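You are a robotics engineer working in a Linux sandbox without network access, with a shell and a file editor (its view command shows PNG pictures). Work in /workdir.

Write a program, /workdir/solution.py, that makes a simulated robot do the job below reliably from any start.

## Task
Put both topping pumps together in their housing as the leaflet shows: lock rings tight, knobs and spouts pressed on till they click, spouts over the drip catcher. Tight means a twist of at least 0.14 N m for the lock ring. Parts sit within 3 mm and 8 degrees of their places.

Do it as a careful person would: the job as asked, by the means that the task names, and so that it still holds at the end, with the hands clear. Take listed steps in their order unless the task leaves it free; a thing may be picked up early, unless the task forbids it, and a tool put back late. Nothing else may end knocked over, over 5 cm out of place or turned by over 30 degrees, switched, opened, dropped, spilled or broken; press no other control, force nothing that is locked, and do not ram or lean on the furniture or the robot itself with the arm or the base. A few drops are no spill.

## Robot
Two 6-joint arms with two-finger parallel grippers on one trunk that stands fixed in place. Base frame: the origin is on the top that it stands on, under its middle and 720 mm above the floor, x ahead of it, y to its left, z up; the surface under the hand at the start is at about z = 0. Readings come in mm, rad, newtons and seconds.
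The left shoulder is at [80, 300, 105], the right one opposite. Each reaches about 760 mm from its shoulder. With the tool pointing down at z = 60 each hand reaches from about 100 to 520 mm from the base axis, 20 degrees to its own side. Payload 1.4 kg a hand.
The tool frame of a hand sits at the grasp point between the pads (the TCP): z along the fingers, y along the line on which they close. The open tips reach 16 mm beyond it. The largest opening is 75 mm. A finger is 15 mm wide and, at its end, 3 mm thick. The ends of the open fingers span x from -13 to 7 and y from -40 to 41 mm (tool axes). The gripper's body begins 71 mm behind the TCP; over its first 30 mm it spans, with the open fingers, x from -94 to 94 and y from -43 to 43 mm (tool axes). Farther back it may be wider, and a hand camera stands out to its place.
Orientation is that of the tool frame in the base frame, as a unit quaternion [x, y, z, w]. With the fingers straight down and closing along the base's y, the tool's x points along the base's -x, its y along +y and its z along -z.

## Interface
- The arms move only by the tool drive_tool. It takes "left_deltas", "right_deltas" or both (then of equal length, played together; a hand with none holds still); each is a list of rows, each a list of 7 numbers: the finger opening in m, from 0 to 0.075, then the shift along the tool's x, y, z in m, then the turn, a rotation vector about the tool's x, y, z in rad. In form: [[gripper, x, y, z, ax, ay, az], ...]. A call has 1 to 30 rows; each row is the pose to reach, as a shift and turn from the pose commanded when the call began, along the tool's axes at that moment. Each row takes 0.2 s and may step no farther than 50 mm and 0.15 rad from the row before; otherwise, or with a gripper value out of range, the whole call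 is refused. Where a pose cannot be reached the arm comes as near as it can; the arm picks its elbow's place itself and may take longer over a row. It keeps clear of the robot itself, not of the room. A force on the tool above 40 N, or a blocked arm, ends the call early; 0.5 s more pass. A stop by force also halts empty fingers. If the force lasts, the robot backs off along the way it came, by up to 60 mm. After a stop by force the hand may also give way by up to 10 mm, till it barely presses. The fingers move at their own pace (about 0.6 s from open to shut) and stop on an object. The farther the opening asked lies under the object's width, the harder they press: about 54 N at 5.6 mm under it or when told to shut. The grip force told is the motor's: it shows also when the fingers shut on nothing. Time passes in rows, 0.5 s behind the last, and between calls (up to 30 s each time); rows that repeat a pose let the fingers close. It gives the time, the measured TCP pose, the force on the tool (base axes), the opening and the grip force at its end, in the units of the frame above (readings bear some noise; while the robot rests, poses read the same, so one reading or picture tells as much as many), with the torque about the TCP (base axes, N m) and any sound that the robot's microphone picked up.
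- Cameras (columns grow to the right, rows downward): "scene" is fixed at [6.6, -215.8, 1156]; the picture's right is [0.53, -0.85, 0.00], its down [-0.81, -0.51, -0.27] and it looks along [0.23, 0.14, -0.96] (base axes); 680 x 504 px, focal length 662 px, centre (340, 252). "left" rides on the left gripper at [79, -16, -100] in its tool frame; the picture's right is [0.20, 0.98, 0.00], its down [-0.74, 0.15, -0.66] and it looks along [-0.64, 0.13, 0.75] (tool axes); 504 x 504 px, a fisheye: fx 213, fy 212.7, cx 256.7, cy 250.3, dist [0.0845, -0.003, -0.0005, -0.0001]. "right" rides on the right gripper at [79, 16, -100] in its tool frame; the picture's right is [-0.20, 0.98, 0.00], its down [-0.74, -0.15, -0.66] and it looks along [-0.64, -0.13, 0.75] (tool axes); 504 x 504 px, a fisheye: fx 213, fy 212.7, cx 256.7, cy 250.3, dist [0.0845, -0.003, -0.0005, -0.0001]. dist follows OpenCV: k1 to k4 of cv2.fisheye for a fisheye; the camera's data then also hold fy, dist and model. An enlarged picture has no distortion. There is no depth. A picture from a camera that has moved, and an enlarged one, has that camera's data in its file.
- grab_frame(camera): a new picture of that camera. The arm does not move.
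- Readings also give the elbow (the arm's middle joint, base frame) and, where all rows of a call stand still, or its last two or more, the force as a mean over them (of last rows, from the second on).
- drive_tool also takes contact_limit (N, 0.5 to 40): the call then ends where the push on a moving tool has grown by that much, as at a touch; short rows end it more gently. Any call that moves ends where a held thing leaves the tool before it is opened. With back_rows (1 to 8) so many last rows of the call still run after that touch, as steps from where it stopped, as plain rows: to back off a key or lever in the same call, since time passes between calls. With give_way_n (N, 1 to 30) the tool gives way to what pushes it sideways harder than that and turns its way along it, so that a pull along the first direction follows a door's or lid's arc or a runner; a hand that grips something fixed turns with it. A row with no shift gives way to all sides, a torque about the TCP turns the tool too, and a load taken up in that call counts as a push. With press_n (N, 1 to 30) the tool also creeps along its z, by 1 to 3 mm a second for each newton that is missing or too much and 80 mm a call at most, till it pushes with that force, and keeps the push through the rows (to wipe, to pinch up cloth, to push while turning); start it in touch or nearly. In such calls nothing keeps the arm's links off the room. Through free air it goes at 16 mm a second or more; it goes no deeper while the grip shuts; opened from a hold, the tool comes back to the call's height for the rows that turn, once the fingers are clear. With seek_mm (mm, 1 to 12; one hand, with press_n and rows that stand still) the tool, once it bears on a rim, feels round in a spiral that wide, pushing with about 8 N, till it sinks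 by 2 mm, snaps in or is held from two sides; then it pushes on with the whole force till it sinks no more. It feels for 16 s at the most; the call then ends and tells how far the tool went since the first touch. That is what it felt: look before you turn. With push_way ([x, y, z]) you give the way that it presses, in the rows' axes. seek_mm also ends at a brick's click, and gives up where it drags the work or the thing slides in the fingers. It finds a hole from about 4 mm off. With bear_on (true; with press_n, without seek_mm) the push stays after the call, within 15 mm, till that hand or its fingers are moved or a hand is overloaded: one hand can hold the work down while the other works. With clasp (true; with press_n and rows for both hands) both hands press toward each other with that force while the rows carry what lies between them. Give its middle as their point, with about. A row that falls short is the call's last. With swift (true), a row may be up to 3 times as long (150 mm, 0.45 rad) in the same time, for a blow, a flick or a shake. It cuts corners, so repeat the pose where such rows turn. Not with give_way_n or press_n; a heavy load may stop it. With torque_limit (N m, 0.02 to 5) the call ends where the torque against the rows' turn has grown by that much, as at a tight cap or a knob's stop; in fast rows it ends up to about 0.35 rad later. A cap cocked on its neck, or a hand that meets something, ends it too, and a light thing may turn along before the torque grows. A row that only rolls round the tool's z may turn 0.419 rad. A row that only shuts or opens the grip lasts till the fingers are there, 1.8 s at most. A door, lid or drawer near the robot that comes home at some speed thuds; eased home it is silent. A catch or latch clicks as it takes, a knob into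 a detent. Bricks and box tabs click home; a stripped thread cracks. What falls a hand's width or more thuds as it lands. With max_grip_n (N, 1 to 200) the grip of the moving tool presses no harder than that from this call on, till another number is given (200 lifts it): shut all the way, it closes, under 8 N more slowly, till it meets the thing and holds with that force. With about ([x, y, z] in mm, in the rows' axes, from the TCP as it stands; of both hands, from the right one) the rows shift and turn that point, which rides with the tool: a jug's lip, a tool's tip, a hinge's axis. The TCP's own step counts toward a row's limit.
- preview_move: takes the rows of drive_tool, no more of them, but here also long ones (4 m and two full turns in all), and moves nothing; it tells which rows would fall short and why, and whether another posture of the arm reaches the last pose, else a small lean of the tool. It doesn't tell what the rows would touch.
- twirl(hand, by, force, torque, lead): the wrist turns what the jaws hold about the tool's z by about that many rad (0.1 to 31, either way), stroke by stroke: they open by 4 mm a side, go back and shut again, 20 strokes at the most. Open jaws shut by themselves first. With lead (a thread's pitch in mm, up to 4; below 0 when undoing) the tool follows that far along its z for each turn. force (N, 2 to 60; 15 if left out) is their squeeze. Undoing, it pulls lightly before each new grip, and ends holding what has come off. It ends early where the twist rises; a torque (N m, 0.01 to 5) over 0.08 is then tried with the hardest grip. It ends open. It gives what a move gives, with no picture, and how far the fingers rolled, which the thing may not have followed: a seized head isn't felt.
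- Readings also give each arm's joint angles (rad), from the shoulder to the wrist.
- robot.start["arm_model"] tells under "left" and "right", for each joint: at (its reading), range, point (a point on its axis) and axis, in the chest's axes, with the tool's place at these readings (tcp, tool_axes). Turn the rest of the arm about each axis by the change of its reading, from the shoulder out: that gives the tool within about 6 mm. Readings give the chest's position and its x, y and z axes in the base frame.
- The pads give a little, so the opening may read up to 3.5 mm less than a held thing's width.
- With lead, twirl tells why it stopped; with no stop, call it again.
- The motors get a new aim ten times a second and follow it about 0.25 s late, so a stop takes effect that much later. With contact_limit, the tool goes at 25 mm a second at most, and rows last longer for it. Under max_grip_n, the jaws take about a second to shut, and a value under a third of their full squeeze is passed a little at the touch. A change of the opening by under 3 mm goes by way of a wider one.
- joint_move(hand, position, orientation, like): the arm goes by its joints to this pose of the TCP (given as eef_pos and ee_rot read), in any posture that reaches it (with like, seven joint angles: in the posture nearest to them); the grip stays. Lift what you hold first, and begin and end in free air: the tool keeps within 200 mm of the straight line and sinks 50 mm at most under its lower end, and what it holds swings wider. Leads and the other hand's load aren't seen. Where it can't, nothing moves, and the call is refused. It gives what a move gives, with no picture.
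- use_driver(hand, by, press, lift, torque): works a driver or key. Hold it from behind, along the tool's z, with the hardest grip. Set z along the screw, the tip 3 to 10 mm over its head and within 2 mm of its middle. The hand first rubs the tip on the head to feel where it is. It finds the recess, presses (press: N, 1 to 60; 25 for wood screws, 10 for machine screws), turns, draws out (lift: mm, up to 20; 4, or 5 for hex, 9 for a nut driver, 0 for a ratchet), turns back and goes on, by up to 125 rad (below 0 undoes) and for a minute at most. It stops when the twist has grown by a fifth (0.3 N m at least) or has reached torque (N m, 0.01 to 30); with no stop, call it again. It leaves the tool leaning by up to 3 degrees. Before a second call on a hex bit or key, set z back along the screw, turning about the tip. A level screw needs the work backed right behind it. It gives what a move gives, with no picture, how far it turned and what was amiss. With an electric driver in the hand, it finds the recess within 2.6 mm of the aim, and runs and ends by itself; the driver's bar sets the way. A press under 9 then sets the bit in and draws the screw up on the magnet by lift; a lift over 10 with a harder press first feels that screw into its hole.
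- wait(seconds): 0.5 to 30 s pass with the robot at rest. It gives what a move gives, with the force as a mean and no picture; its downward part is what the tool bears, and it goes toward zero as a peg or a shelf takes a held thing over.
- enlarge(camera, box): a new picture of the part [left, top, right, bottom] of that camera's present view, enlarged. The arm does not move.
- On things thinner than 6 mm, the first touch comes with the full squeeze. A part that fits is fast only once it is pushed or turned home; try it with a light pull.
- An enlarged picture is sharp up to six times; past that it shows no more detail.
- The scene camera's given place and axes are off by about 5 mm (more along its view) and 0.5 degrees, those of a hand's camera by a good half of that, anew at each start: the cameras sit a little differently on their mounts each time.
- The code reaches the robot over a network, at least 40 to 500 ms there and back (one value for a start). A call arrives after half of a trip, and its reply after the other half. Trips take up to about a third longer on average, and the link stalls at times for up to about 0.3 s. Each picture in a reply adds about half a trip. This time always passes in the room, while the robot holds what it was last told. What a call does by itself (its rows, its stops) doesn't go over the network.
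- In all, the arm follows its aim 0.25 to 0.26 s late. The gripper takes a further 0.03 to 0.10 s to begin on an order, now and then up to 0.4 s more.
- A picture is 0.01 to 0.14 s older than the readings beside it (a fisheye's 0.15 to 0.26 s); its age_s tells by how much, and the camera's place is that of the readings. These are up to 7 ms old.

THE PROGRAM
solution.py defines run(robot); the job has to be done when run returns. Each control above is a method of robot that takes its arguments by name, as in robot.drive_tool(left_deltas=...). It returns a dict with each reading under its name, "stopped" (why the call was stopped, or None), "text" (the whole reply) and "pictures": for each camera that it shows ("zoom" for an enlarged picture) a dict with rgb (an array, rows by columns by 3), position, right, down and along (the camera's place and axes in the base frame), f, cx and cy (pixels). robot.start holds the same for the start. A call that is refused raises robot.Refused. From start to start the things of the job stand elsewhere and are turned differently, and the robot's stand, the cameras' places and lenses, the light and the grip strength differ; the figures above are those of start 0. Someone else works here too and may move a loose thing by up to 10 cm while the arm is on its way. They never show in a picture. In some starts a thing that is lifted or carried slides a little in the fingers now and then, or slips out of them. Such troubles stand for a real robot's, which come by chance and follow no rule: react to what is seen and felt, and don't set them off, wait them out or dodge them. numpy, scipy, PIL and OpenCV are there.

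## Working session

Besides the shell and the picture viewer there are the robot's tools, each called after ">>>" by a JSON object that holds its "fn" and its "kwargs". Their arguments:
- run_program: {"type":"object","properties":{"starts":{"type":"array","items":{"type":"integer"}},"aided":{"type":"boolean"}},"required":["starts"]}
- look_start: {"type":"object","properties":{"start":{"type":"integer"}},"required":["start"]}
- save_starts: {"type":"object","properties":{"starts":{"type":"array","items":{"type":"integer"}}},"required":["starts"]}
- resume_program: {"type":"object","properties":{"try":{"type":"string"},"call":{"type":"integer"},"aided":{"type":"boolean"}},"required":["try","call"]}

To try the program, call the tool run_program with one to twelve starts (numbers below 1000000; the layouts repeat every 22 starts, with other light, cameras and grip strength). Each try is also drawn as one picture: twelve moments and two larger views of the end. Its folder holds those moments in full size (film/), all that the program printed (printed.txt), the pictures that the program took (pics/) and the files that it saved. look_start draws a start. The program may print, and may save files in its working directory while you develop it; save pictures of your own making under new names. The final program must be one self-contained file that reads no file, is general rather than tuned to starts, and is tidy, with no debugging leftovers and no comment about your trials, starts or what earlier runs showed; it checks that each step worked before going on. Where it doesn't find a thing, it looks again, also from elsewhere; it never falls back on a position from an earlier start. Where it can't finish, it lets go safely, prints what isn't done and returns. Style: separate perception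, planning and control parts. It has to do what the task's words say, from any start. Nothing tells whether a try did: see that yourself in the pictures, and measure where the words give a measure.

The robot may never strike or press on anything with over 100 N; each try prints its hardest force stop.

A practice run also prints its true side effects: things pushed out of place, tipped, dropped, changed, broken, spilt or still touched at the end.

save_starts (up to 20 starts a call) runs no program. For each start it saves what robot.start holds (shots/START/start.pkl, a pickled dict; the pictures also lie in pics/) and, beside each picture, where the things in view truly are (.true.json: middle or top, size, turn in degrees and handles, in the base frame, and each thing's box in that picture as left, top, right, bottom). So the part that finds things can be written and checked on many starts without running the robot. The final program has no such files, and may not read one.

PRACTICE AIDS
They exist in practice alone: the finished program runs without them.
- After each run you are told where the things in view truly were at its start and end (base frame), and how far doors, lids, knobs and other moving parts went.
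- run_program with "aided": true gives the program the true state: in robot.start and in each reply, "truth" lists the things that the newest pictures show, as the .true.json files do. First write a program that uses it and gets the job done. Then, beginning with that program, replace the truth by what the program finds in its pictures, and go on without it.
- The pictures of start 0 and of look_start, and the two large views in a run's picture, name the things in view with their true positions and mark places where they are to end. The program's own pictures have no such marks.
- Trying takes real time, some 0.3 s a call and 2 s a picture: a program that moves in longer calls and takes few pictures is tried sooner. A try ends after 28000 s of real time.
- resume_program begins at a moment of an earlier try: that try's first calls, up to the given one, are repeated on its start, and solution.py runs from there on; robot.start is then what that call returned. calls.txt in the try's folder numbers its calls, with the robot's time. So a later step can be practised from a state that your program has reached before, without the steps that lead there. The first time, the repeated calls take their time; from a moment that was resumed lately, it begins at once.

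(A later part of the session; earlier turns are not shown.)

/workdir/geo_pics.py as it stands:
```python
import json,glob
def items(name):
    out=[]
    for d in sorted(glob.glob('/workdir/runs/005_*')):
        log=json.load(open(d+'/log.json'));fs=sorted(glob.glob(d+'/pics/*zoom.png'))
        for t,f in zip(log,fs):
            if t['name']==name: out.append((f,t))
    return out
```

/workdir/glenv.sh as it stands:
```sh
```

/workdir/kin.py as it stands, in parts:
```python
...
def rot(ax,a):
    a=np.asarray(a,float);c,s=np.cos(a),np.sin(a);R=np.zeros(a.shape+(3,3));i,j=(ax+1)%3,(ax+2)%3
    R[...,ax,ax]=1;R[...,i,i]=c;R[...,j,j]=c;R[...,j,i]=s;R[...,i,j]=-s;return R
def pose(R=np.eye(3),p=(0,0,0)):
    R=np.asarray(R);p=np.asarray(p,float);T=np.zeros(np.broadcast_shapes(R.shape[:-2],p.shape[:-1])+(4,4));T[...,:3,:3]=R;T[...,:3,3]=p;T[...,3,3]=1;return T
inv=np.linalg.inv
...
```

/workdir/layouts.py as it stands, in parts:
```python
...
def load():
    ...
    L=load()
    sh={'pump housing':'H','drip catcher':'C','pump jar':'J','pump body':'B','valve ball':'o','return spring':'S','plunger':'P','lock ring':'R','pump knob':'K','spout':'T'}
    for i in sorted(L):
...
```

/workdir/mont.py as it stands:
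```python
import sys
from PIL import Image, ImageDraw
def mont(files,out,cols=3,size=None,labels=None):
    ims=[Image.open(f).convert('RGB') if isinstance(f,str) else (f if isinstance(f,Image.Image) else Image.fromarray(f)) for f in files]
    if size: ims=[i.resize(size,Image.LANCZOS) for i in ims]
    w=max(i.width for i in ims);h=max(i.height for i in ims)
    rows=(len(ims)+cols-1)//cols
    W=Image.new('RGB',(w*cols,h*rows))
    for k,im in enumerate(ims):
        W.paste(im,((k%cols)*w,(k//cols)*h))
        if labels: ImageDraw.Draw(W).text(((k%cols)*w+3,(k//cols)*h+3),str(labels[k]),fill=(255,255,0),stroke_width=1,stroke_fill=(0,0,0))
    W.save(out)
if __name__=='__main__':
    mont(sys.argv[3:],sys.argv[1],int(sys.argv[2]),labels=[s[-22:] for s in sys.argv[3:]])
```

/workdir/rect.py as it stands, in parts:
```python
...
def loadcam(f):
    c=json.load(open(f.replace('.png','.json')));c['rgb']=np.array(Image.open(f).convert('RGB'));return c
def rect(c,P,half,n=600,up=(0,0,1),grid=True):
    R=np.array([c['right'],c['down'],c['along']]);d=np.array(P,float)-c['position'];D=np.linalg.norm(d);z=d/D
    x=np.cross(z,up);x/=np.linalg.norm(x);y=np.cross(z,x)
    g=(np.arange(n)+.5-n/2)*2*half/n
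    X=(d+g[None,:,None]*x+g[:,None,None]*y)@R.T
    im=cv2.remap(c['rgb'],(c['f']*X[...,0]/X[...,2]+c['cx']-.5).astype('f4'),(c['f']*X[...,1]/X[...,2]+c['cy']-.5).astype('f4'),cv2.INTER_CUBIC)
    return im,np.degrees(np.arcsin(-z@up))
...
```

View /tmp/m.png

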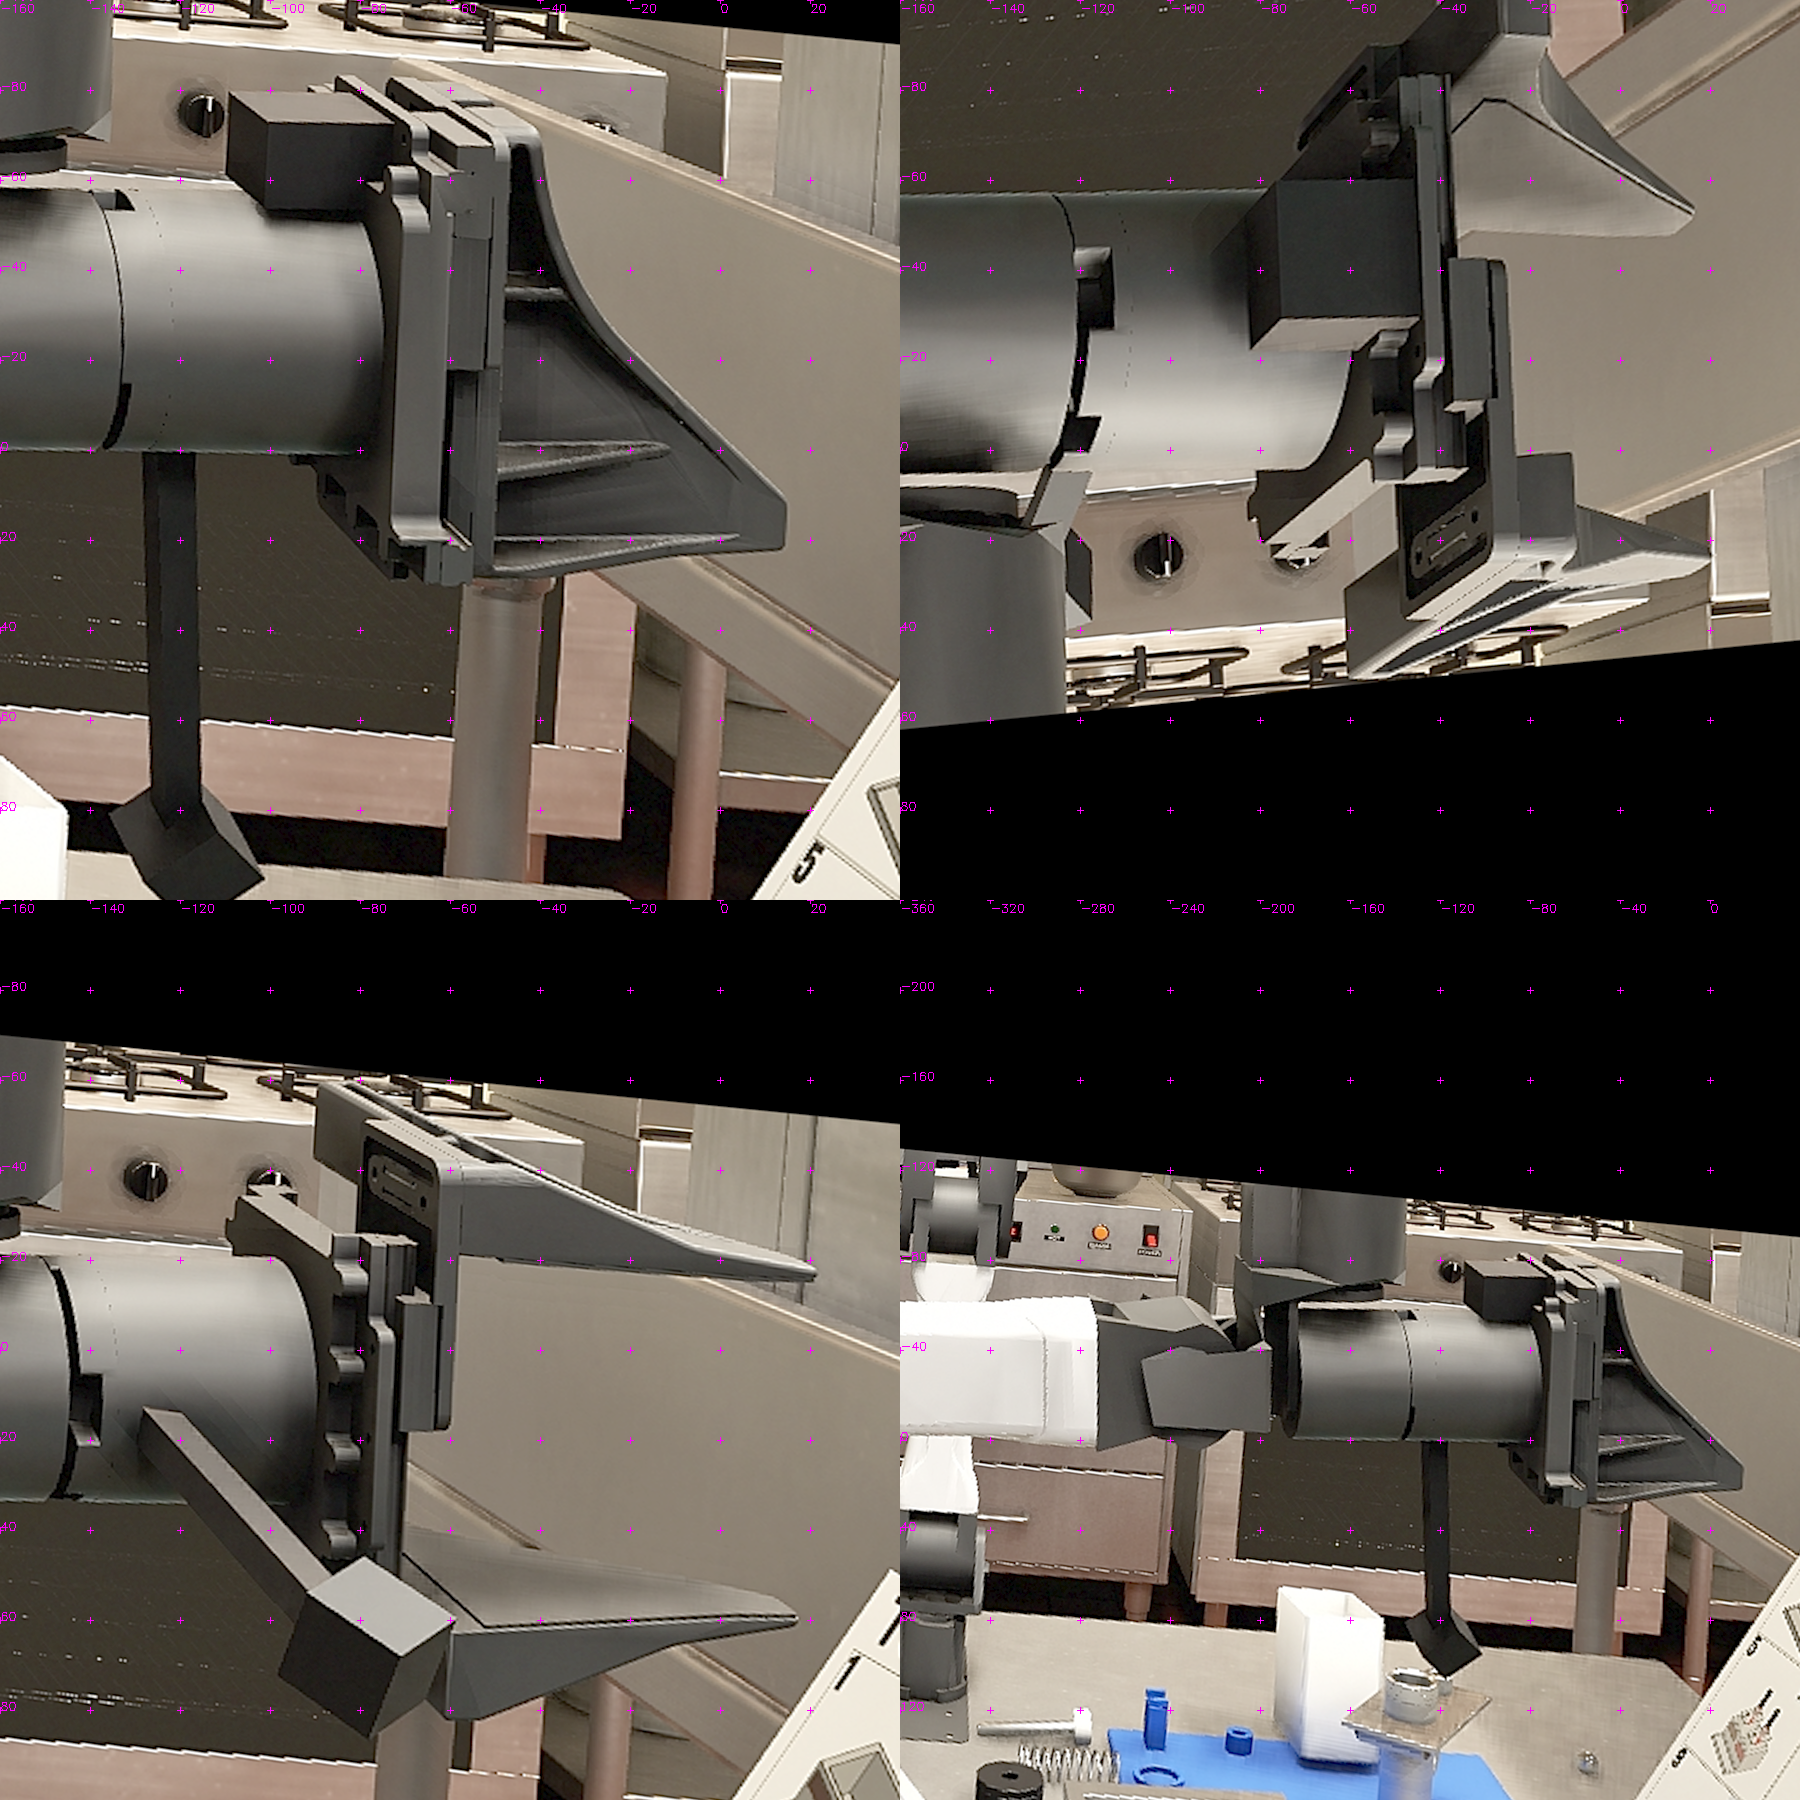

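```bash
cd /workdir; cat > models.py <<'E'
"""Parametric meshes (mm). A model is a list of (V,F,material)."""
import numpy as np
from kin import rot,pose
def loft(rings,cap0=False,cap1=False):
    rings=np.array(rings,float);m,n=rings.shape[:2];V=rings.reshape(-1,3)
    i,j=np.meshgrid(np.arange(m-1),np.arange(n),indexing='ij');a=(i*n+j).ravel();b=(i*n+(j+1)%n).ravel()
    F=[np.c_[a,b,b+n],np.c_[a,b+n,a+n]];k=np.arange(n)
    if cap0: V=np.vstack([V,rings[0].mean(0)]);F.append(np.c_[(k+1)%n,k,np.full(n,len(V)-1)])
    if cap1: V=np.vstack([V,rings[-1].mean(0)]);F.append(np.c_[k+(m-1)*n,(k+1)%n+(m-1)*n,np.full(n,len(V)-1)])
    return V,np.vstack(F)
def rev(prof,c=(0,0,0),n=32,caps=(True,True)):
    a=np.arange(n)*2*np.pi/n
    return loft([np.c_[r*np.cos(a),r*np.sin(a),np.full(n,z)]+c for r,z in prof],*caps)
def rr(x0,x1,y0,y1,z,r=0,k=3):
    if not r: return [(x1,y1,z),(x0,y1,z),(x0,y0,z),(x1,y0,z)]
    return [(cx+r*np.cos(a),cy+r*np.sin(a),z) for i,(cx,cy) in enumerate([(x1-r,y1-r),(x0+r,y1-r),(x0+r,y0+r),(x1-r,y0+r)]) for a in (i+np.arange(k+1)/k)*np.pi/2]
def box(x0,x1,y0,y1,z0,z1): return loft([rr(x0,x1,y0,y1,z0),rr(x0,x1,y0,y1,z1)],1,1)
def tube(path,r,n=16,ref=(1,0,0)):
    path=np.array(path,float);d=np.diff(path,axis=0);d/=np.linalg.norm(d,axis=1)[:,None];t=np.vstack([d[0],d[:-1]+d[1:],d[-1]]);t/=np.linalg.norm(t,axis=1)[:,None]
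    u=np.cross(t,ref);u/=np.linalg.norm(u,axis=1)[:,None];v=np.cross(t,u);a=np.arange(n)*2*np.pi/n
    return loft(path[:,None]+r*(np.cos(a)[None,:,None]*u[:,None]+np.sin(a)[None,:,None]*v[:,None]),1,1)
def bend(a,b,c,r,k=6):
    a,b,c=map(lambda v:np.array(v,float),(a,b,c));u=(a-b)/np.linalg.norm(a-b);v=(c-b)/np.linalg.norm(c-b);t=np.linspace(0,np.pi/2,k)[:,None]
    return list(b+r*u*(1-np.sin(t))+r*v*(1-np.cos(t)))
def xf(m,T): return (m[0]@T[:3,:3].T+T[:3,3],m[1] if np.linalg.det(T[:3,:3])>0 else m[1][:,::-1])+tuple(m[2:])
PAR=dict(
 housing=dict(w=100,y0=-35,y1=99,h=82,ix=82.5,iy0=-25,iy1=89,fx=79.5,fy0=-22.5,fy1=86.5,fz=4,dx=22,dz=30,tz=3,lz=8,ty=-99,tx=92,ty0=-95.5,ty1=-41,lx0=10,lx1=92,lz0=40,lz1=72),
 jar=dict(x=29,y=55,bx=28,by=54,h=100,t=2,r=4),
 body=dict(r=16.7,ri=13,rc=14.7,h=114,pz=92,pt=3,px=31,py0=-73,py1=41,sy=-54,sr=9.5,sh=103,si=5,sc=6.5,kx=26,kz=83,pipez=44,piper=4.5,ny=0),
 spout=dict(sr=4.5,sl=11,cr=8.5,cz=26,r=6,h=49,L=64.5,nz=29,b1=11,b2=9),
 plunger=dict(R=12.3,ph=10,r=5,h=84,tr=3.3,tz=81.5),
 ring=dict(R=23.5,R2=22.4,h=18,hole=6),
 knob=dict(sr=9,sz=10,R=18,z0=12.5,z1=22,r2=14,z2=25,h=26,hr=5.3,hc=7),
 spring=dict(R=10.7,w=1.1,h=70),
 ball=dict(r=8),
 catcher=dict(x=90,y=26,h=19,t=2,r=4,bx=89,by=25,pitch=19,rz=18),
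 board=dict(x=110,y=140,h=8,cx=-48,cy=91,cr=22,ci=18,ch=30,row=-112,ax=-88,ar=9,ai=5,ah=12,bx=-34,br=8,bh=24,hx=26,hr=18,hi=14,hh=13,sx=88,sy=-48,sr=10,si=5.5,sh=20,ry=-110,rw=12,rd=6,rh=45,nz=41,nw=7.5),
 leaflet=dict(w=210,y0=-96.5,y1=96.5,h=265),
)
import json,os
if os.path.exists('/workdir/par.json'):
    for k,v in json.load(open('/workdir/par.json')).items(): PAR[k].update({a:b for a,b in v.items() if a in PAR[k]})
class NS:
    def __init__(s,d): s.__dict__.update(d)
def build(kind,par=None,fit=False):
    base={'blue':'board','teal':'board','red':'knob','brown':'knob'}.get(kind,kind)
    p=NS(par or PAR.get(base,{}));M=[]
    def add(m,mat): M.append((m[0],m[1],mat))
    if base=='housing':
        add(loft([rr(-p.w,p.w,p.y0,p.y1,0),rr(-p.w,p.w,p.y0,p.y1,p.h),rr(-p.ix,p.ix,p.iy0,p.iy1,p.h),rr(-p.fx,p.fx,p.fy0,p.fy1,p.dz),rr(-p.fx,p.fx,p.fy0,p.fy1,p.fz)],1,1),'steel')
        add(box(-p.dx,p.dx,p.fy0,p.fy1,p.fz,p.dz),'steel')
        add(loft([rr(-p.w,p.w,p.ty,p.y0,0),rr(-p.w,p.w,p.ty,p.y0,p.lz),rr(-p.tx,p.tx,p.ty0,p.ty1,p.lz),rr(-p.tx+1,p.tx-1,p.ty0+.5,p.ty1-.5,p.tz)],1,1),'steel')
        add(box(p.lx0,p.lx1,p.y0-.3,p.y0,p.lz0,p.lz1),'redlabel');add(box(-p.lx1,-p.lx0,p.y0-.3,p.y0,p.lz0,p.lz1),'brownlabel')
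        if not fit:
            add(loft([rr(-p.w-.05,p.w+.05,p.y0-.05,p.y1+.05,z) for z in (p.dz-.15,p.dz+.15)]),'seam')
            add(loft([rr(-p.w-.05,p.w+.05,p.ty-.05,p.y0,z) for z in (p.tz-.3,p.tz+.3)]),'seam')
    if base=='jar':
        add(loft([rr(-p.bx+1,p.bx-1,-p.by+1,p.by-1,0,p.r),rr(-p.bx,p.bx,-p.by,p.by,1.5,p.r),rr(-p.x,p.x,-p.y,p.y,p.h,p.r),rr(-p.x+p.t,p.x-p.t,-p.y+p.t,p.y-p.t,p.h,p.r*.6),rr(-p.bx+p.t,p.bx-p.t,-p.by+p.t,p.by-p.t,3,p.r*.6)],1,1),'white')
    if base=='catcher':
        add(loft([rr(-p.bx,p.bx,-p.by,p.by,0,p.r),rr(-p.x,p.x,-p.y,p.y,p.h,p.r),rr(-p.x+p.t,p.x-p.t,-p.y+p.t,p.y-p.t,p.h,p.r*.6),rr(-p.bx+p.t,p.bx-p.t,-p.by+p.t,p.by-p.t,2,p.r*.6)],1,1),'black')
        for i in range(-4,5): add(box(i*p.pitch-1.2,i*p.pitch+1.2,-p.y+p.t,p.y-p.t,2,p.rz),'black')
    if base=='body':
        add(rev([(p.r-1.5,0),(p.r,1.5),(p.r,p.pz-p.pt)],(0,p.ny,0),caps=(1,0)),'steel')
        add(rev([(p.r+.01,p.pz-.001),(p.r,p.pz),(p.r,p.h-.4),(p.r-.4,p.h),(p.rc,p.h),(p.ri,p.h-2),(p.ri,6)],(0,p.ny,0),caps=(0,1)),'steel')
        add(rev([(p.sr+.01,p.pz-.001),(p.sr,p.pz),(p.sr,p.sh),(p.sc,p.sh),(p.si,p.sh-1.7),(p.si,p.pz+.05)],(0,p.sy,0),24,(0,1)),'steel')
        a=np.arange(32)*2*np.pi/32;d=np.c_[np.cos(a),np.sin(a)];sq=d/np.abs(d).max(1)[:,None]
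        out=np.c_[sq[:,0]*p.px,np.where(sq[:,1]>0,sq[:,1]*p.py1,-sq[:,1]*p.py0)];Z=lambda xy,z:np.c_[xy,np.full(32,z)]
        add(loft([Z(d*15,p.pz-p.pt),Z(out,p.pz-p.pt),Z(out,p.pz),Z(d*15,p.pz)]),'steel')
        g=p.px-p.kx
        for s in(-1,1): add(loft([rr(*sorted([s*(p.kx-3),s*(p.kx-dd)]),p.py0+g+3,p.py1-g-3,z) for dd,z in[(2,p.kz),(0,p.kz+2.5),(0,p.pz-p.pt)]],1,1),'steel')
        for y,s in((p.py0+g,1),(p.py1-g,-1)): add(loft([rr(-p.kx+3,p.kx-3,*sorted([y+s*3,y+s*dd]),z) for dd,z in[(2,p.kz),(0,p.kz+2.5),(0,p.pz-p.pt)]],1,1),'steel')
        A,B,C=(0,-15,p.pipez-2),(0,p.sy,p.pipez),(0,p.sy,p.pz-1);add(tube([A]+bend(A,B,C,9)+[C],p.piper,12),'steel')
        if not fit:
            for z in(3,5.7,8.4,11.1): add(rev([(p.r+.03,p.h-z-.1),(p.r+.03,p.h-z+.1)],caps=(0,0)),'seam')
            add(rev([(p.r+.03,5.9),(p.r+.03,6.1)],caps=(0,0)),'seam')
    if base=='spout':
        add(rev([(p.sr-1.5,0),(p.sr,2),(p.sr,p.sl),(p.cr-.5,p.sl),(p.cr,p.sl+.5),(p.cr,p.cz-1.5),(p.cr-1.5,p.cz),(p.r,p.cz)],n=24),'steel')
        A,B,C,D=(0,0,p.cz),(0,0,p.h),(0,-p.L,p.h),(0,-p.L,p.nz);add(tube([A]+bend(A,B,C,p.b1)+bend(B,C,D,p.b2)+[D],p.r,20),'steel')
        add(rev([(4,p.nz-.05),(4,p.nz)],(0,-p.L,0),16),'black')
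    if base=='plunger':
        add(rev([(p.R-1.2,0),(p.R,1.5),(p.R,p.ph-.4),(p.R-.4,p.ph)]),'white');add(rev([(p.r,p.ph),(p.r,p.tz),(p.tr,p.h)],n=24),'steel')
    if base=='ring':
        a=np.arange(48)*2*np.pi/48;R=np.tile([p.R,(p.R+p.R2)/2-.15,p.R2,(p.R+p.R2)/2-.15],12);C=lambda r,z:np.c_[r*np.cos(a),r*np.sin(a),np.full(48,z)]
        add(loft([C(p.hole,p.h),C(p.hole,13),C(17.5,13),C(17.5,0),C(R,0),C(R,p.h),C(p.hole,p.h)]),'ringblack')
    if base=='knob':
        add(rev([(p.hr,12),(p.hr,2),(p.hc,0),(p.sr,0),(p.sr,p.sz),(p.R,p.z0),(p.R,p.z1),(p.r2,p.z2),(p.r2*.5,p.h-.2),(1,p.h)]),kind)
    if base=='spring':
        t=np.linspace(0,11,11*14+1);z=np.interp(t,[0,1,10,11],[p.w,p.w+1.4,p.h-p.w-1.4,p.h-p.w])
        add(tube(np.c_[p.R*np.cos(2*np.pi*t),p.R*np.sin(2*np.pi*t),z],p.w*1.05,6,(0,0,1)),'wire')
    if base=='ball':
        t=np.linspace(.05,np.pi-.05,14);add(rev(np.c_[p.r*np.sin(t),p.r-p.r*np.cos(t)],n=24),'chrome')
    if base=='board':
        add(loft([rr(-p.x+d,p.x-d,-p.y+d,p.y-d,z,3-d) for d,z in[(1,0),(0,1),(0,p.h-1.2),(1.2,p.h)]],1,1),kind)
        for x,y,r,i,h in[(p.cx,p.cy,p.cr,p.ci,p.ch),(p.ax,p.row,p.ar,p.ai,p.ah),(p.hx,p.row,p.hr,p.hi,p.hh),(p.sx,p.sy,p.sr,p.si,p.sh)]:
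            add(rev([(r+.01,p.h-.001),(r,p.h),(r,h),(i+.6,h),(i,h-.6),(i,p.h+.02)],(x,y,0),24,(0,1)),kind)
        add(rev([(p.br,p.h),(p.br,p.bh-2),(p.br-2,p.bh)],(p.bx,p.row,0),24),kind)
        add(box(p.sx-p.rw,p.sx+p.rw,p.ry-p.rd,p.ry+p.rd,p.h,p.nz),kind)
        for s in(-1,1): add(box(*sorted([p.sx+s*p.rw,p.sx+s*p.nw]),p.ry-p.rd,p.ry+p.rd,p.nz,p.rh),kind)
        if kind=='blue': M=[xf(m,np.diag([-1.,1,1,1])) for m in M]
    if base=='leaflet':
        add(loft([[(x,p.y0,0),(x,p.y1,0),(x,p.y1,p.h)] for x in(-p.w,p.w)],1,1),'leaflet')
    if base=='finger':   # the +y finger, inner face at y=0
        S=[(-60,-94,7.5,1.8,24),(-51,-94,7.3,1.6,21),(-48,-78,7.2,1.5,20),(-41,-60,7.1,1.3,17.5),(-32,-48,7,1,14.3),(-20,-37,6.8,.6,10),(-8,-26.5,6.6,.2,6),(14.5,-6.5,6.2,0,2.9),(16,-4.5,5,0,2.2)]
        add(loft([rr(x0,x1,y0,y1,z) for z,x0,x1,y0,y1 in S],1,1),'robot')
        add(box(-94,7.5,0,25,-64,-60),'robot')
    if base=='palm':
        add(box(-94,6,-42,42,-76,-71),'robot');add(box(-86,-2,-43,43,-85,-76),'robot')
        for y in(-33,-11,11,33): add(loft([rr(-92,4,y-5,y+5,z,4) for z in(-84,-76)],1,1),'robot')
        add(rev([(28.5,-195),(28.5,-85)],(-44,0,0)),'robot');add(box(-95,-70,-12,12,-110,-85),'robot')
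    return M
E
cat > glr.py <<'E'
import os,ctypes,numpy as np,mujoco,atexit
ctx=mujoco.GLContext(64,64);ctx.make_current();type(ctx).__del__=lambda s:None
import OpenGL
from OpenGL.GL import *
from OpenGL.GL import shaders
def program(vs,fs): return shaders.compileProgram(shaders.compileShader(vs,GL_VERTEX_SHADER),shaders.compileShader(fs,GL_FRAGMENT_SHADER),validate=False)
def smooth(V,F,ang=35):
    n=np.cross(V[F[:,1]]-V[F[:,0]],V[F[:,2]]-V[F[:,0]]);n/=np.linalg.norm(n,axis=1)[:,None]+1e-12
    N=np.zeros((len(F),3,3));adj=[[] for _ in V]
    for i,f in enumerate(F):
        for k in range(3): adj[f[k]].append((i,k))
    E=V[np.roll(F,-1,1)]-V[F];E/=np.linalg.norm(E,axis=2,keepdims=True)+1e-12;W=np.arccos(np.clip(-(E*np.roll(E,1,1)).sum(2),-1,1))
    for a in adj:
        if not a: continue
        i,k=np.array(a).T;m=n[i];N[i,k]=((m@m.T>np.cos(np.radians(ang)))*W[i,k])@m
    return N/(np.linalg.norm(N,axis=2,keepdims=True)+1e-12)
class Mesh:
    def __init__(s,model,mats=None):
        A=[np.c_[V[F].reshape(-1,3),smooth(V,F,65 if m=='wire' else 35).reshape(-1,3) if mats else np.zeros((F.size,3)),np.full(F.size,mats.index(m) if mats else 0)] for V,F,m in model]
        A=np.vstack(A).astype('f4');s.n=len(A);s.tri=A[:,:3].reshape(-1,3,3);s.c=(A[:,:3].min(0)+A[:,:3].max(0))/2;s.rad=np.linalg.norm(A[:,:3]-s.c,axis=1).max()
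        s.vao=glGenVertexArrays(1);glBindVertexArray(s.vao);s.b=glGenBuffers(1);glBindBuffer(GL_ARRAY_BUFFER,s.b);glBufferData(GL_ARRAY_BUFFER,A.nbytes,A,GL_STATIC_DRAW)
        for i,(k,o) in enumerate([(3,0),(3,12),(1,24)]): glEnableVertexAttribArray(i);glVertexAttribPointer(i,k,GL_FLOAT,False,28,ctypes.c_void_p(o))
    def draw(s): glBindVertexArray(s.vao);glDrawArrays(GL_TRIANGLES,0,s.n)
class Target:
    def __init__(s,w,h,n=1):
        s.w,s.h=w,h;s.f=glGenFramebuffers(1);glBindFramebuffer(GL_FRAMEBUFFER,s.f);s.tex=[];glActiveTexture(GL_TEXTURE15)
        for i in range(n):
            t=glGenTextures(1);glBindTexture(GL_TEXTURE_2D,t);glTexImage2D(GL_TEXTURE_2D,0,GL_RGBA32F,w,h,0,GL_RGBA,GL_FLOAT,None)
            for k,v in[(GL_TEXTURE_MIN_FILTER,GL_NEAREST),(GL_TEXTURE_MAG_FILTER,GL_NEAREST),(GL_TEXTURE_WRAP_S,GL_CLAMP_TO_EDGE),(GL_TEXTURE_WRAP_T,GL_CLAMP_TO_EDGE)]: glTexParameteri(GL_TEXTURE_2D,k,v)
            glFramebufferTexture2D(GL_FRAMEBUFFER,GL_COLOR_ATTACHMENT0+i,GL_TEXTURE_2D,t,0);s.tex.append(t)
        r=glGenRenderbuffers(1);glBindRenderbuffer(GL_RENDERBUFFER,r);glRenderbufferStorage(GL_RENDERBUFFER,GL_DEPTH_COMPONENT32F,w,h);glFramebufferRenderbuffer(GL_FRAMEBUFFER,GL_DEPTH_ATTACHMENT,GL_RENDERBUFFER,r)
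        glDrawBuffers(n,[GL_COLOR_ATTACHMENT0+i for i in range(n)])
    def use(s): glBindFramebuffer(GL_FRAMEBUFFER,s.f);glViewport(0,0,s.w,s.h);glEnable(GL_DEPTH_TEST);glClearColor(0,0,0,0);glClear(GL_COLOR_BUFFER_BIT|GL_DEPTH_BUFFER_BIT)
    def read(s,i=0):
        glBindFramebuffer(GL_FRAMEBUFFER,s.f);glReadBuffer(GL_COLOR_ATTACHMENT0+i);a=np.empty((s.h,s.w,4),'f4');glReadPixels(0,0,s.w,s.h,GL_RGBA,GL_FLOAT,a);return a
def proj(f,cx,cy,w,h,n=20,far=4000):   # cx,cy with pixel centres at +0.5
    return np.array([[2*f/w,0,2*cx/w-1,0],[0,2*f/h,2*cy/h-1,0],[0,0,(far+n)/(far-n),-2*far*n/(far-n)],[0,0,1,0]])
_p=program('#version 330\nlayout(location=0) in vec3 p;uniform mat4 M;out float d;void main(){gl_Position=M*vec4(p,1);d=gl_Position.w;}','#version 330\nin float d;out vec4 o;void main(){o=vec4(d);}');_t={}
def depth(mesh,T,f,cx,cy,w,h):
    if (w,h) not in _t: _t[w,h]=Target(w,h)
    t=_t[w,h];t.use();glUseProgram(_p);glUniformMatrix4fv(glGetUniformLocation(_p,'M'),1,True,(proj(f,cx,cy,w,h)@T).astype('f4'));mesh.draw();d=t.read()[...,0];d[d==0]=1e5;return d
E
cat > fitshape.py <<'E'
import sys,json,cv2,numpy as np,glr,models
from kin import *
from rect import *
from geo_pics import items
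from mont import mont
from scipy.ndimage import map_coordinates
def merged(kind,par):
    M=models.build(kind,par,True);o=np.cumsum([0]+[len(m[0]) for m in M]);return np.vstack([m[0] for m in M]),np.vstack([m[1]+k for m,k in zip(M,o)]),M
def edges(F):
    D={}
    for i,f in enumerate(F):
        for k in range(3): D.setdefault(tuple(sorted((f[k],f[(k+1)%3]))),[]).append(i)
    return np.array([e+(v[0],v[-1]) for e,v in D.items()])
def pj(c,X): return c['f']*X[...,:2]/X[...,2:]+[c['cx']-.5,c['cy']-.5]
def samples(c,T,V,F,E,mesh,sp=4):
    X=V@T[:3,:3].T+T[:3,3];n=np.cross(X[F[:,1]]-X[F[:,0]],X[F[:,2]]-X[F[:,0]]);n/=np.linalg.norm(n,axis=1)[:,None]+1e-12;fr=(n*X[F[:,0]]).sum(1)<0
    e=E[(fr[E[:,2]]!=fr[E[:,3]])|((((n[E[:,2]]*n[E[:,3]]).sum(1)<.78)|(E[:,2]==E[:,3]))&fr[E[:,2]])];U=pj(c,X);L=np.linalg.norm(U[e[:,1]]-U[e[:,0]],axis=1);cs=np.r_[0,np.cumsum(L)]
    s=np.arange(sp/2,cs[-1],sp);i=np.searchsorted(cs,s)-1;t=((s-cs[i])/L[i])[:,None];a,b=e[i,0],e[i,1];P=X[a]*(1-t)+X[b]*t;u=pj(c,P);d=(U[b]-U[a])/L[i,None];N=np.c_[-d[:,1],d[:,0]]
    h,w=c['rgb'].shape[:2];D=cv2.dilate(glr.depth(mesh,T,c['f'],c['cx'],c['cy'],w,h).copy(),np.ones((3,3)));k=np.round(u).astype(int);ok=(k>3).all(1)&(k<[w-4,h-4]).all(1)
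    ok[ok]=D[k[ok,1],k[ok,0]]>P[ok,2]-.3
    return a[ok],b[ok],t[ok],u[ok],N[ok]
def prep(c):
    g=cv2.GaussianBlur(c['rgb'].astype('f4'),(0,0),.7);c['gx']=cv2.Sobel(g,-1,1,0)/8;c['gy']=cv2.Sobel(g,-1,0,1)/8
def grad(c,p,N):
    x,y=p[...,0].astype('f4'),p[...,1].astype('f4');gx=cv2.remap(c['gx'],x,y,cv2.INTER_CUBIC);gy=cv2.remap(c['gy'],x,y,cv2.INTER_CUBIC)
    return np.maximum(0,np.linalg.norm(gx*N[:,None,:1]+gy*N[:,None,1:],axis=-1)-np.linalg.norm(gx*N[:,None,1:]-gy*N[:,None,:1],axis=-1))
def search(c,u,N,r):
    s=np.arange(-r-.5,r+.51,.125);G=grad(c,u[:,None]+s[None,:,None]*N[:,None],N);pk=np.zeros_like(G);pk[:,1:-1]=(G[:,1:-1]>=G[:,2:])&(G[:,1:-1]>=G[:,:-2])
    S=np.sqrt(G)*pk*np.exp(-.5*(s/r)**2);k=S.argmax(1);g=(G*pk)[np.arange(len(k)),k];return s[k],np.clip((g-1.5)/6,0,1)
def moved(T,x,cen):
    R=Rot.from_rotvec(x[3:]).as_matrix();c=T[:3,:3]@cen+T[:3,3];return pose(R@T[:3,:3],R@(T[:3,3]-c)+c+x[:3])
def fit(kind,base,obs,free,rotsig=.02,save=True,iters=(8,6,5,4,3,3,2,2,1.5,1.5)):
    par=dict(models.PAR[base]);p0=dict(par);V,F,M=merged(kind,par);E=edges(F);mesh=glr.Mesh(M);cen=(V.min(0)+V.max(0))/2;O=[]
    for c,Ts in obs:
        prep(c);C=inv(pose(np.array([c['right'],c['down'],c['along']]).T,c['position']));best=None
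        for Tw in Ts:
            T=C@Tw@pose(p=-cen);a,b,t,u,N=samples(c,T,V,F,E,mesh,8)
            if len(u)<20: continue
            R=int(18*c['f']/T[2,3]);g=np.stack(np.meshgrid(*[np.arange(-R,R+1,2)]*2),-1).reshape(-1,2);S=np.minimum(grad(c,u[:,None]+g,N),10).mean(0);S=cv2.GaussianBlur(S.reshape(R+1,-1),(0,0),.7).ravel()
            if best is None or S.max()>best[0]: T[:2,3]+=g[S.argmax()]*(T@np.r_[cen,1])[2]/c['f'];best=(S.max(),T)
        if best: O.append(dict(c=c,T=best[1],x=np.zeros(6),s=best[0]))
    m=np.median([o['s'] for o in O]);O=[o for o in O if o['s']>.8*m]
    for r in iters:
        V,F,M=merged(kind,par);mesh=glr.Mesh(M);dV=[(merged(kind,{**par,k:par[k]+.01})[0]-V)/.01 for k in free];n=len(free);H=np.zeros((n+6*len(O),)*2);g=np.zeros(len(H));res=[]
        H[:n,:n]+=np.eye(n)/1;g[:n]+=[(p0[k]-par[k])/1 for k in free]
        for j,o in enumerate(O):
            c=o['c'];T=moved(o['T'],o['x'],cen);a,b,t,u,N=samples(c,T,V,F,E,mesh,3);d,w=search(c,u,N,r);w=w/(1+(d/(r*.35))**2)*.3;P=V[a]*(1-t)+V[b]*t
            f=lambda T,P:(pj(c,P@T[:3,:3].T+T[:3,3])*N).sum(1);f0=f(T,P)
            J=np.array([(f(T,P+.01*(D[a]*(1-t)+D[b]*t))-f0)/.01 for D in dV]+[(f(moved(o['T'],o['x']+1e-4*e,cen),P)-f0)/1e-4 for e in np.eye(6)]).T
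            ix=np.r_[:n,n+6*j:n+6*j+6];H[np.ix_(ix,ix)]+=J.T@(J*w[:,None]);g[ix]+=J.T@(w*d);pr=1/np.array([20,20,3,rotsig,rotsig,rotsig])**2;H[ix[n:],ix[n:]]+=pr;g[ix[n:]]-=pr*o['x'];o['u']=u;o['d']=d;o['w']=w
        x=np.linalg.solve(H,g)
        for k,v in zip(free,x): par[k]+=v
        for j,o in enumerate(O): o['x']+=x[n+6*j:n+6*j+6]
    print(kind,len(O),{k:round(float(par[k]),2) for k in free},'dz',np.round([o['x'][2] for o in O]))
    if save:
        import os;J=json.load(open('par.json')) if os.path.exists('par.json') else {};J.setdefault(base,{}).update({k:round(float(par[k]),2) for k in free});json.dump(J,open('par.json','w'))
    ims=[]
    for o in sorted(O,key=lambda o:-o['w'].sum()):
        u=o['u'];ce=(u.min(0)+u.max(0))/2;s=620/np.ptp(u,axis=0).max();im=cv2.warpAffine(o['c']['rgb'],np.c_[np.eye(2)*s,330-ce*s],(660,660),flags=cv2.INTER_CUBIC)
        for p in (u-ce)*s+330: cv2.circle(im,tuple(np.round(p*16).astype(int)),14,(255,0,255),-1,cv2.LINE_AA,4)
        ims.append(im)
    return ims
NAME=dict(housing='pump housing',jar='pump jar',body='pump body',spout='spout',plunger='plunger',ring='lock ring',knob='pump knob',catcher='drip catcher',spring='return spring',ball='valve ball')
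def hyps(t):
    y=np.radians(t['yaw']);k=np.radians(t['tilt'])
    if t['tilt']==0 or t['name']=='valve ball': return [pose(rot(2,y),t['centre'])]
    if t['tilt']==180: return [pose(rot(0,np.pi),t['centre'])]
    if t['name']=='spout' and t['tilt']==96: return [pose(rot(2,y+a*np.pi/2+e)@rot(1,s*k),t['centre']) for a in range(4) for s in(-1,1) for e in(-.15,0,.15)]
    return []
if __name__=='__main__':
    FIX=dict(housing=['h','y1','ty','w'],jar=['h','y'],body=['h','ny','px'],spout=[],plunger=['h'],ring=[],knob=['h'],catcher=['x'],spring=[],ball=[]);ims=[]
    for kind in sys.argv[2:]:
        obs=[(loadcam(f),hyps(t)) for f,t in items(NAME[kind]) if hyps(t)]
        ims+=fit(kind,kind,obs,[k for k in models.PAR[kind] if k not in FIX[kind]],.1 if kind=='spout' else .015)[:int(sys.argv[1])]
    mont(ims,'/tmp/m.png',3)
E
. ./glenv.sh; time python3 fitshape.py 3 housing body jar catcher
```

```text
housing 8 {'y0': -33.74, 'ix': 82.18, 'iy0': -24.25, 'iy1': 88.71, 'fx': 82.58, 'fy0': -22.49, 'fy1': 89.4, 'fz': 10.69, 'dx': 21.9, 'dz': 35.07, 'tz': 6.4, 'lz': 10.78, 'tx': 95.04, 'ty0': -98.44, 'ty1': -40.06, 'lx0': 11.81, 'lx1': 91.96, 'lz0': 42.84, 'lz1': 71.38} dz [ 9. 17. 15.  5. -2.  9. 13.  3.]
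body 17 {'r': 16.74, 'ri': 14.06, 'rc': 14.48, 'pz': 89.84, 'pt': -0.0, 'py0': -73.08, 'py1': 40.95, 'sy': -54.3, 'sr': 9.36, 'sh': 102.01, 'si': 5.19, 'sc': 5.85, 'kx': 26.0, 'kz': 81.14, 'pipez': 41.54, 'piper': 4.49} dz [ 0. -3. -3.  7.  8.  3. 16. 12.  4.  6.  7.  1.  8.  5.  3.  6.  1.]
jar 8 {'x': 27.93, 'bx': 28.0, 'by': 54.64, 't': 0.1, 'r': 3.49} dz [ 2.  3. -0. 24.  3.  2. -1. -0.]
catcher 8 {'y': 25.42, 'h': 19.56, 't': -0.51, 'r': 3.85, 'bx': 89.48, 'by': 24.7, 'pitch': 18.39, 'rz': 16.98} dz [ 6. -5.  2.  5.  5. -1.  5.  3.]
real	0m18.109s
user	0m18.893s
sys	0m1.257s
```

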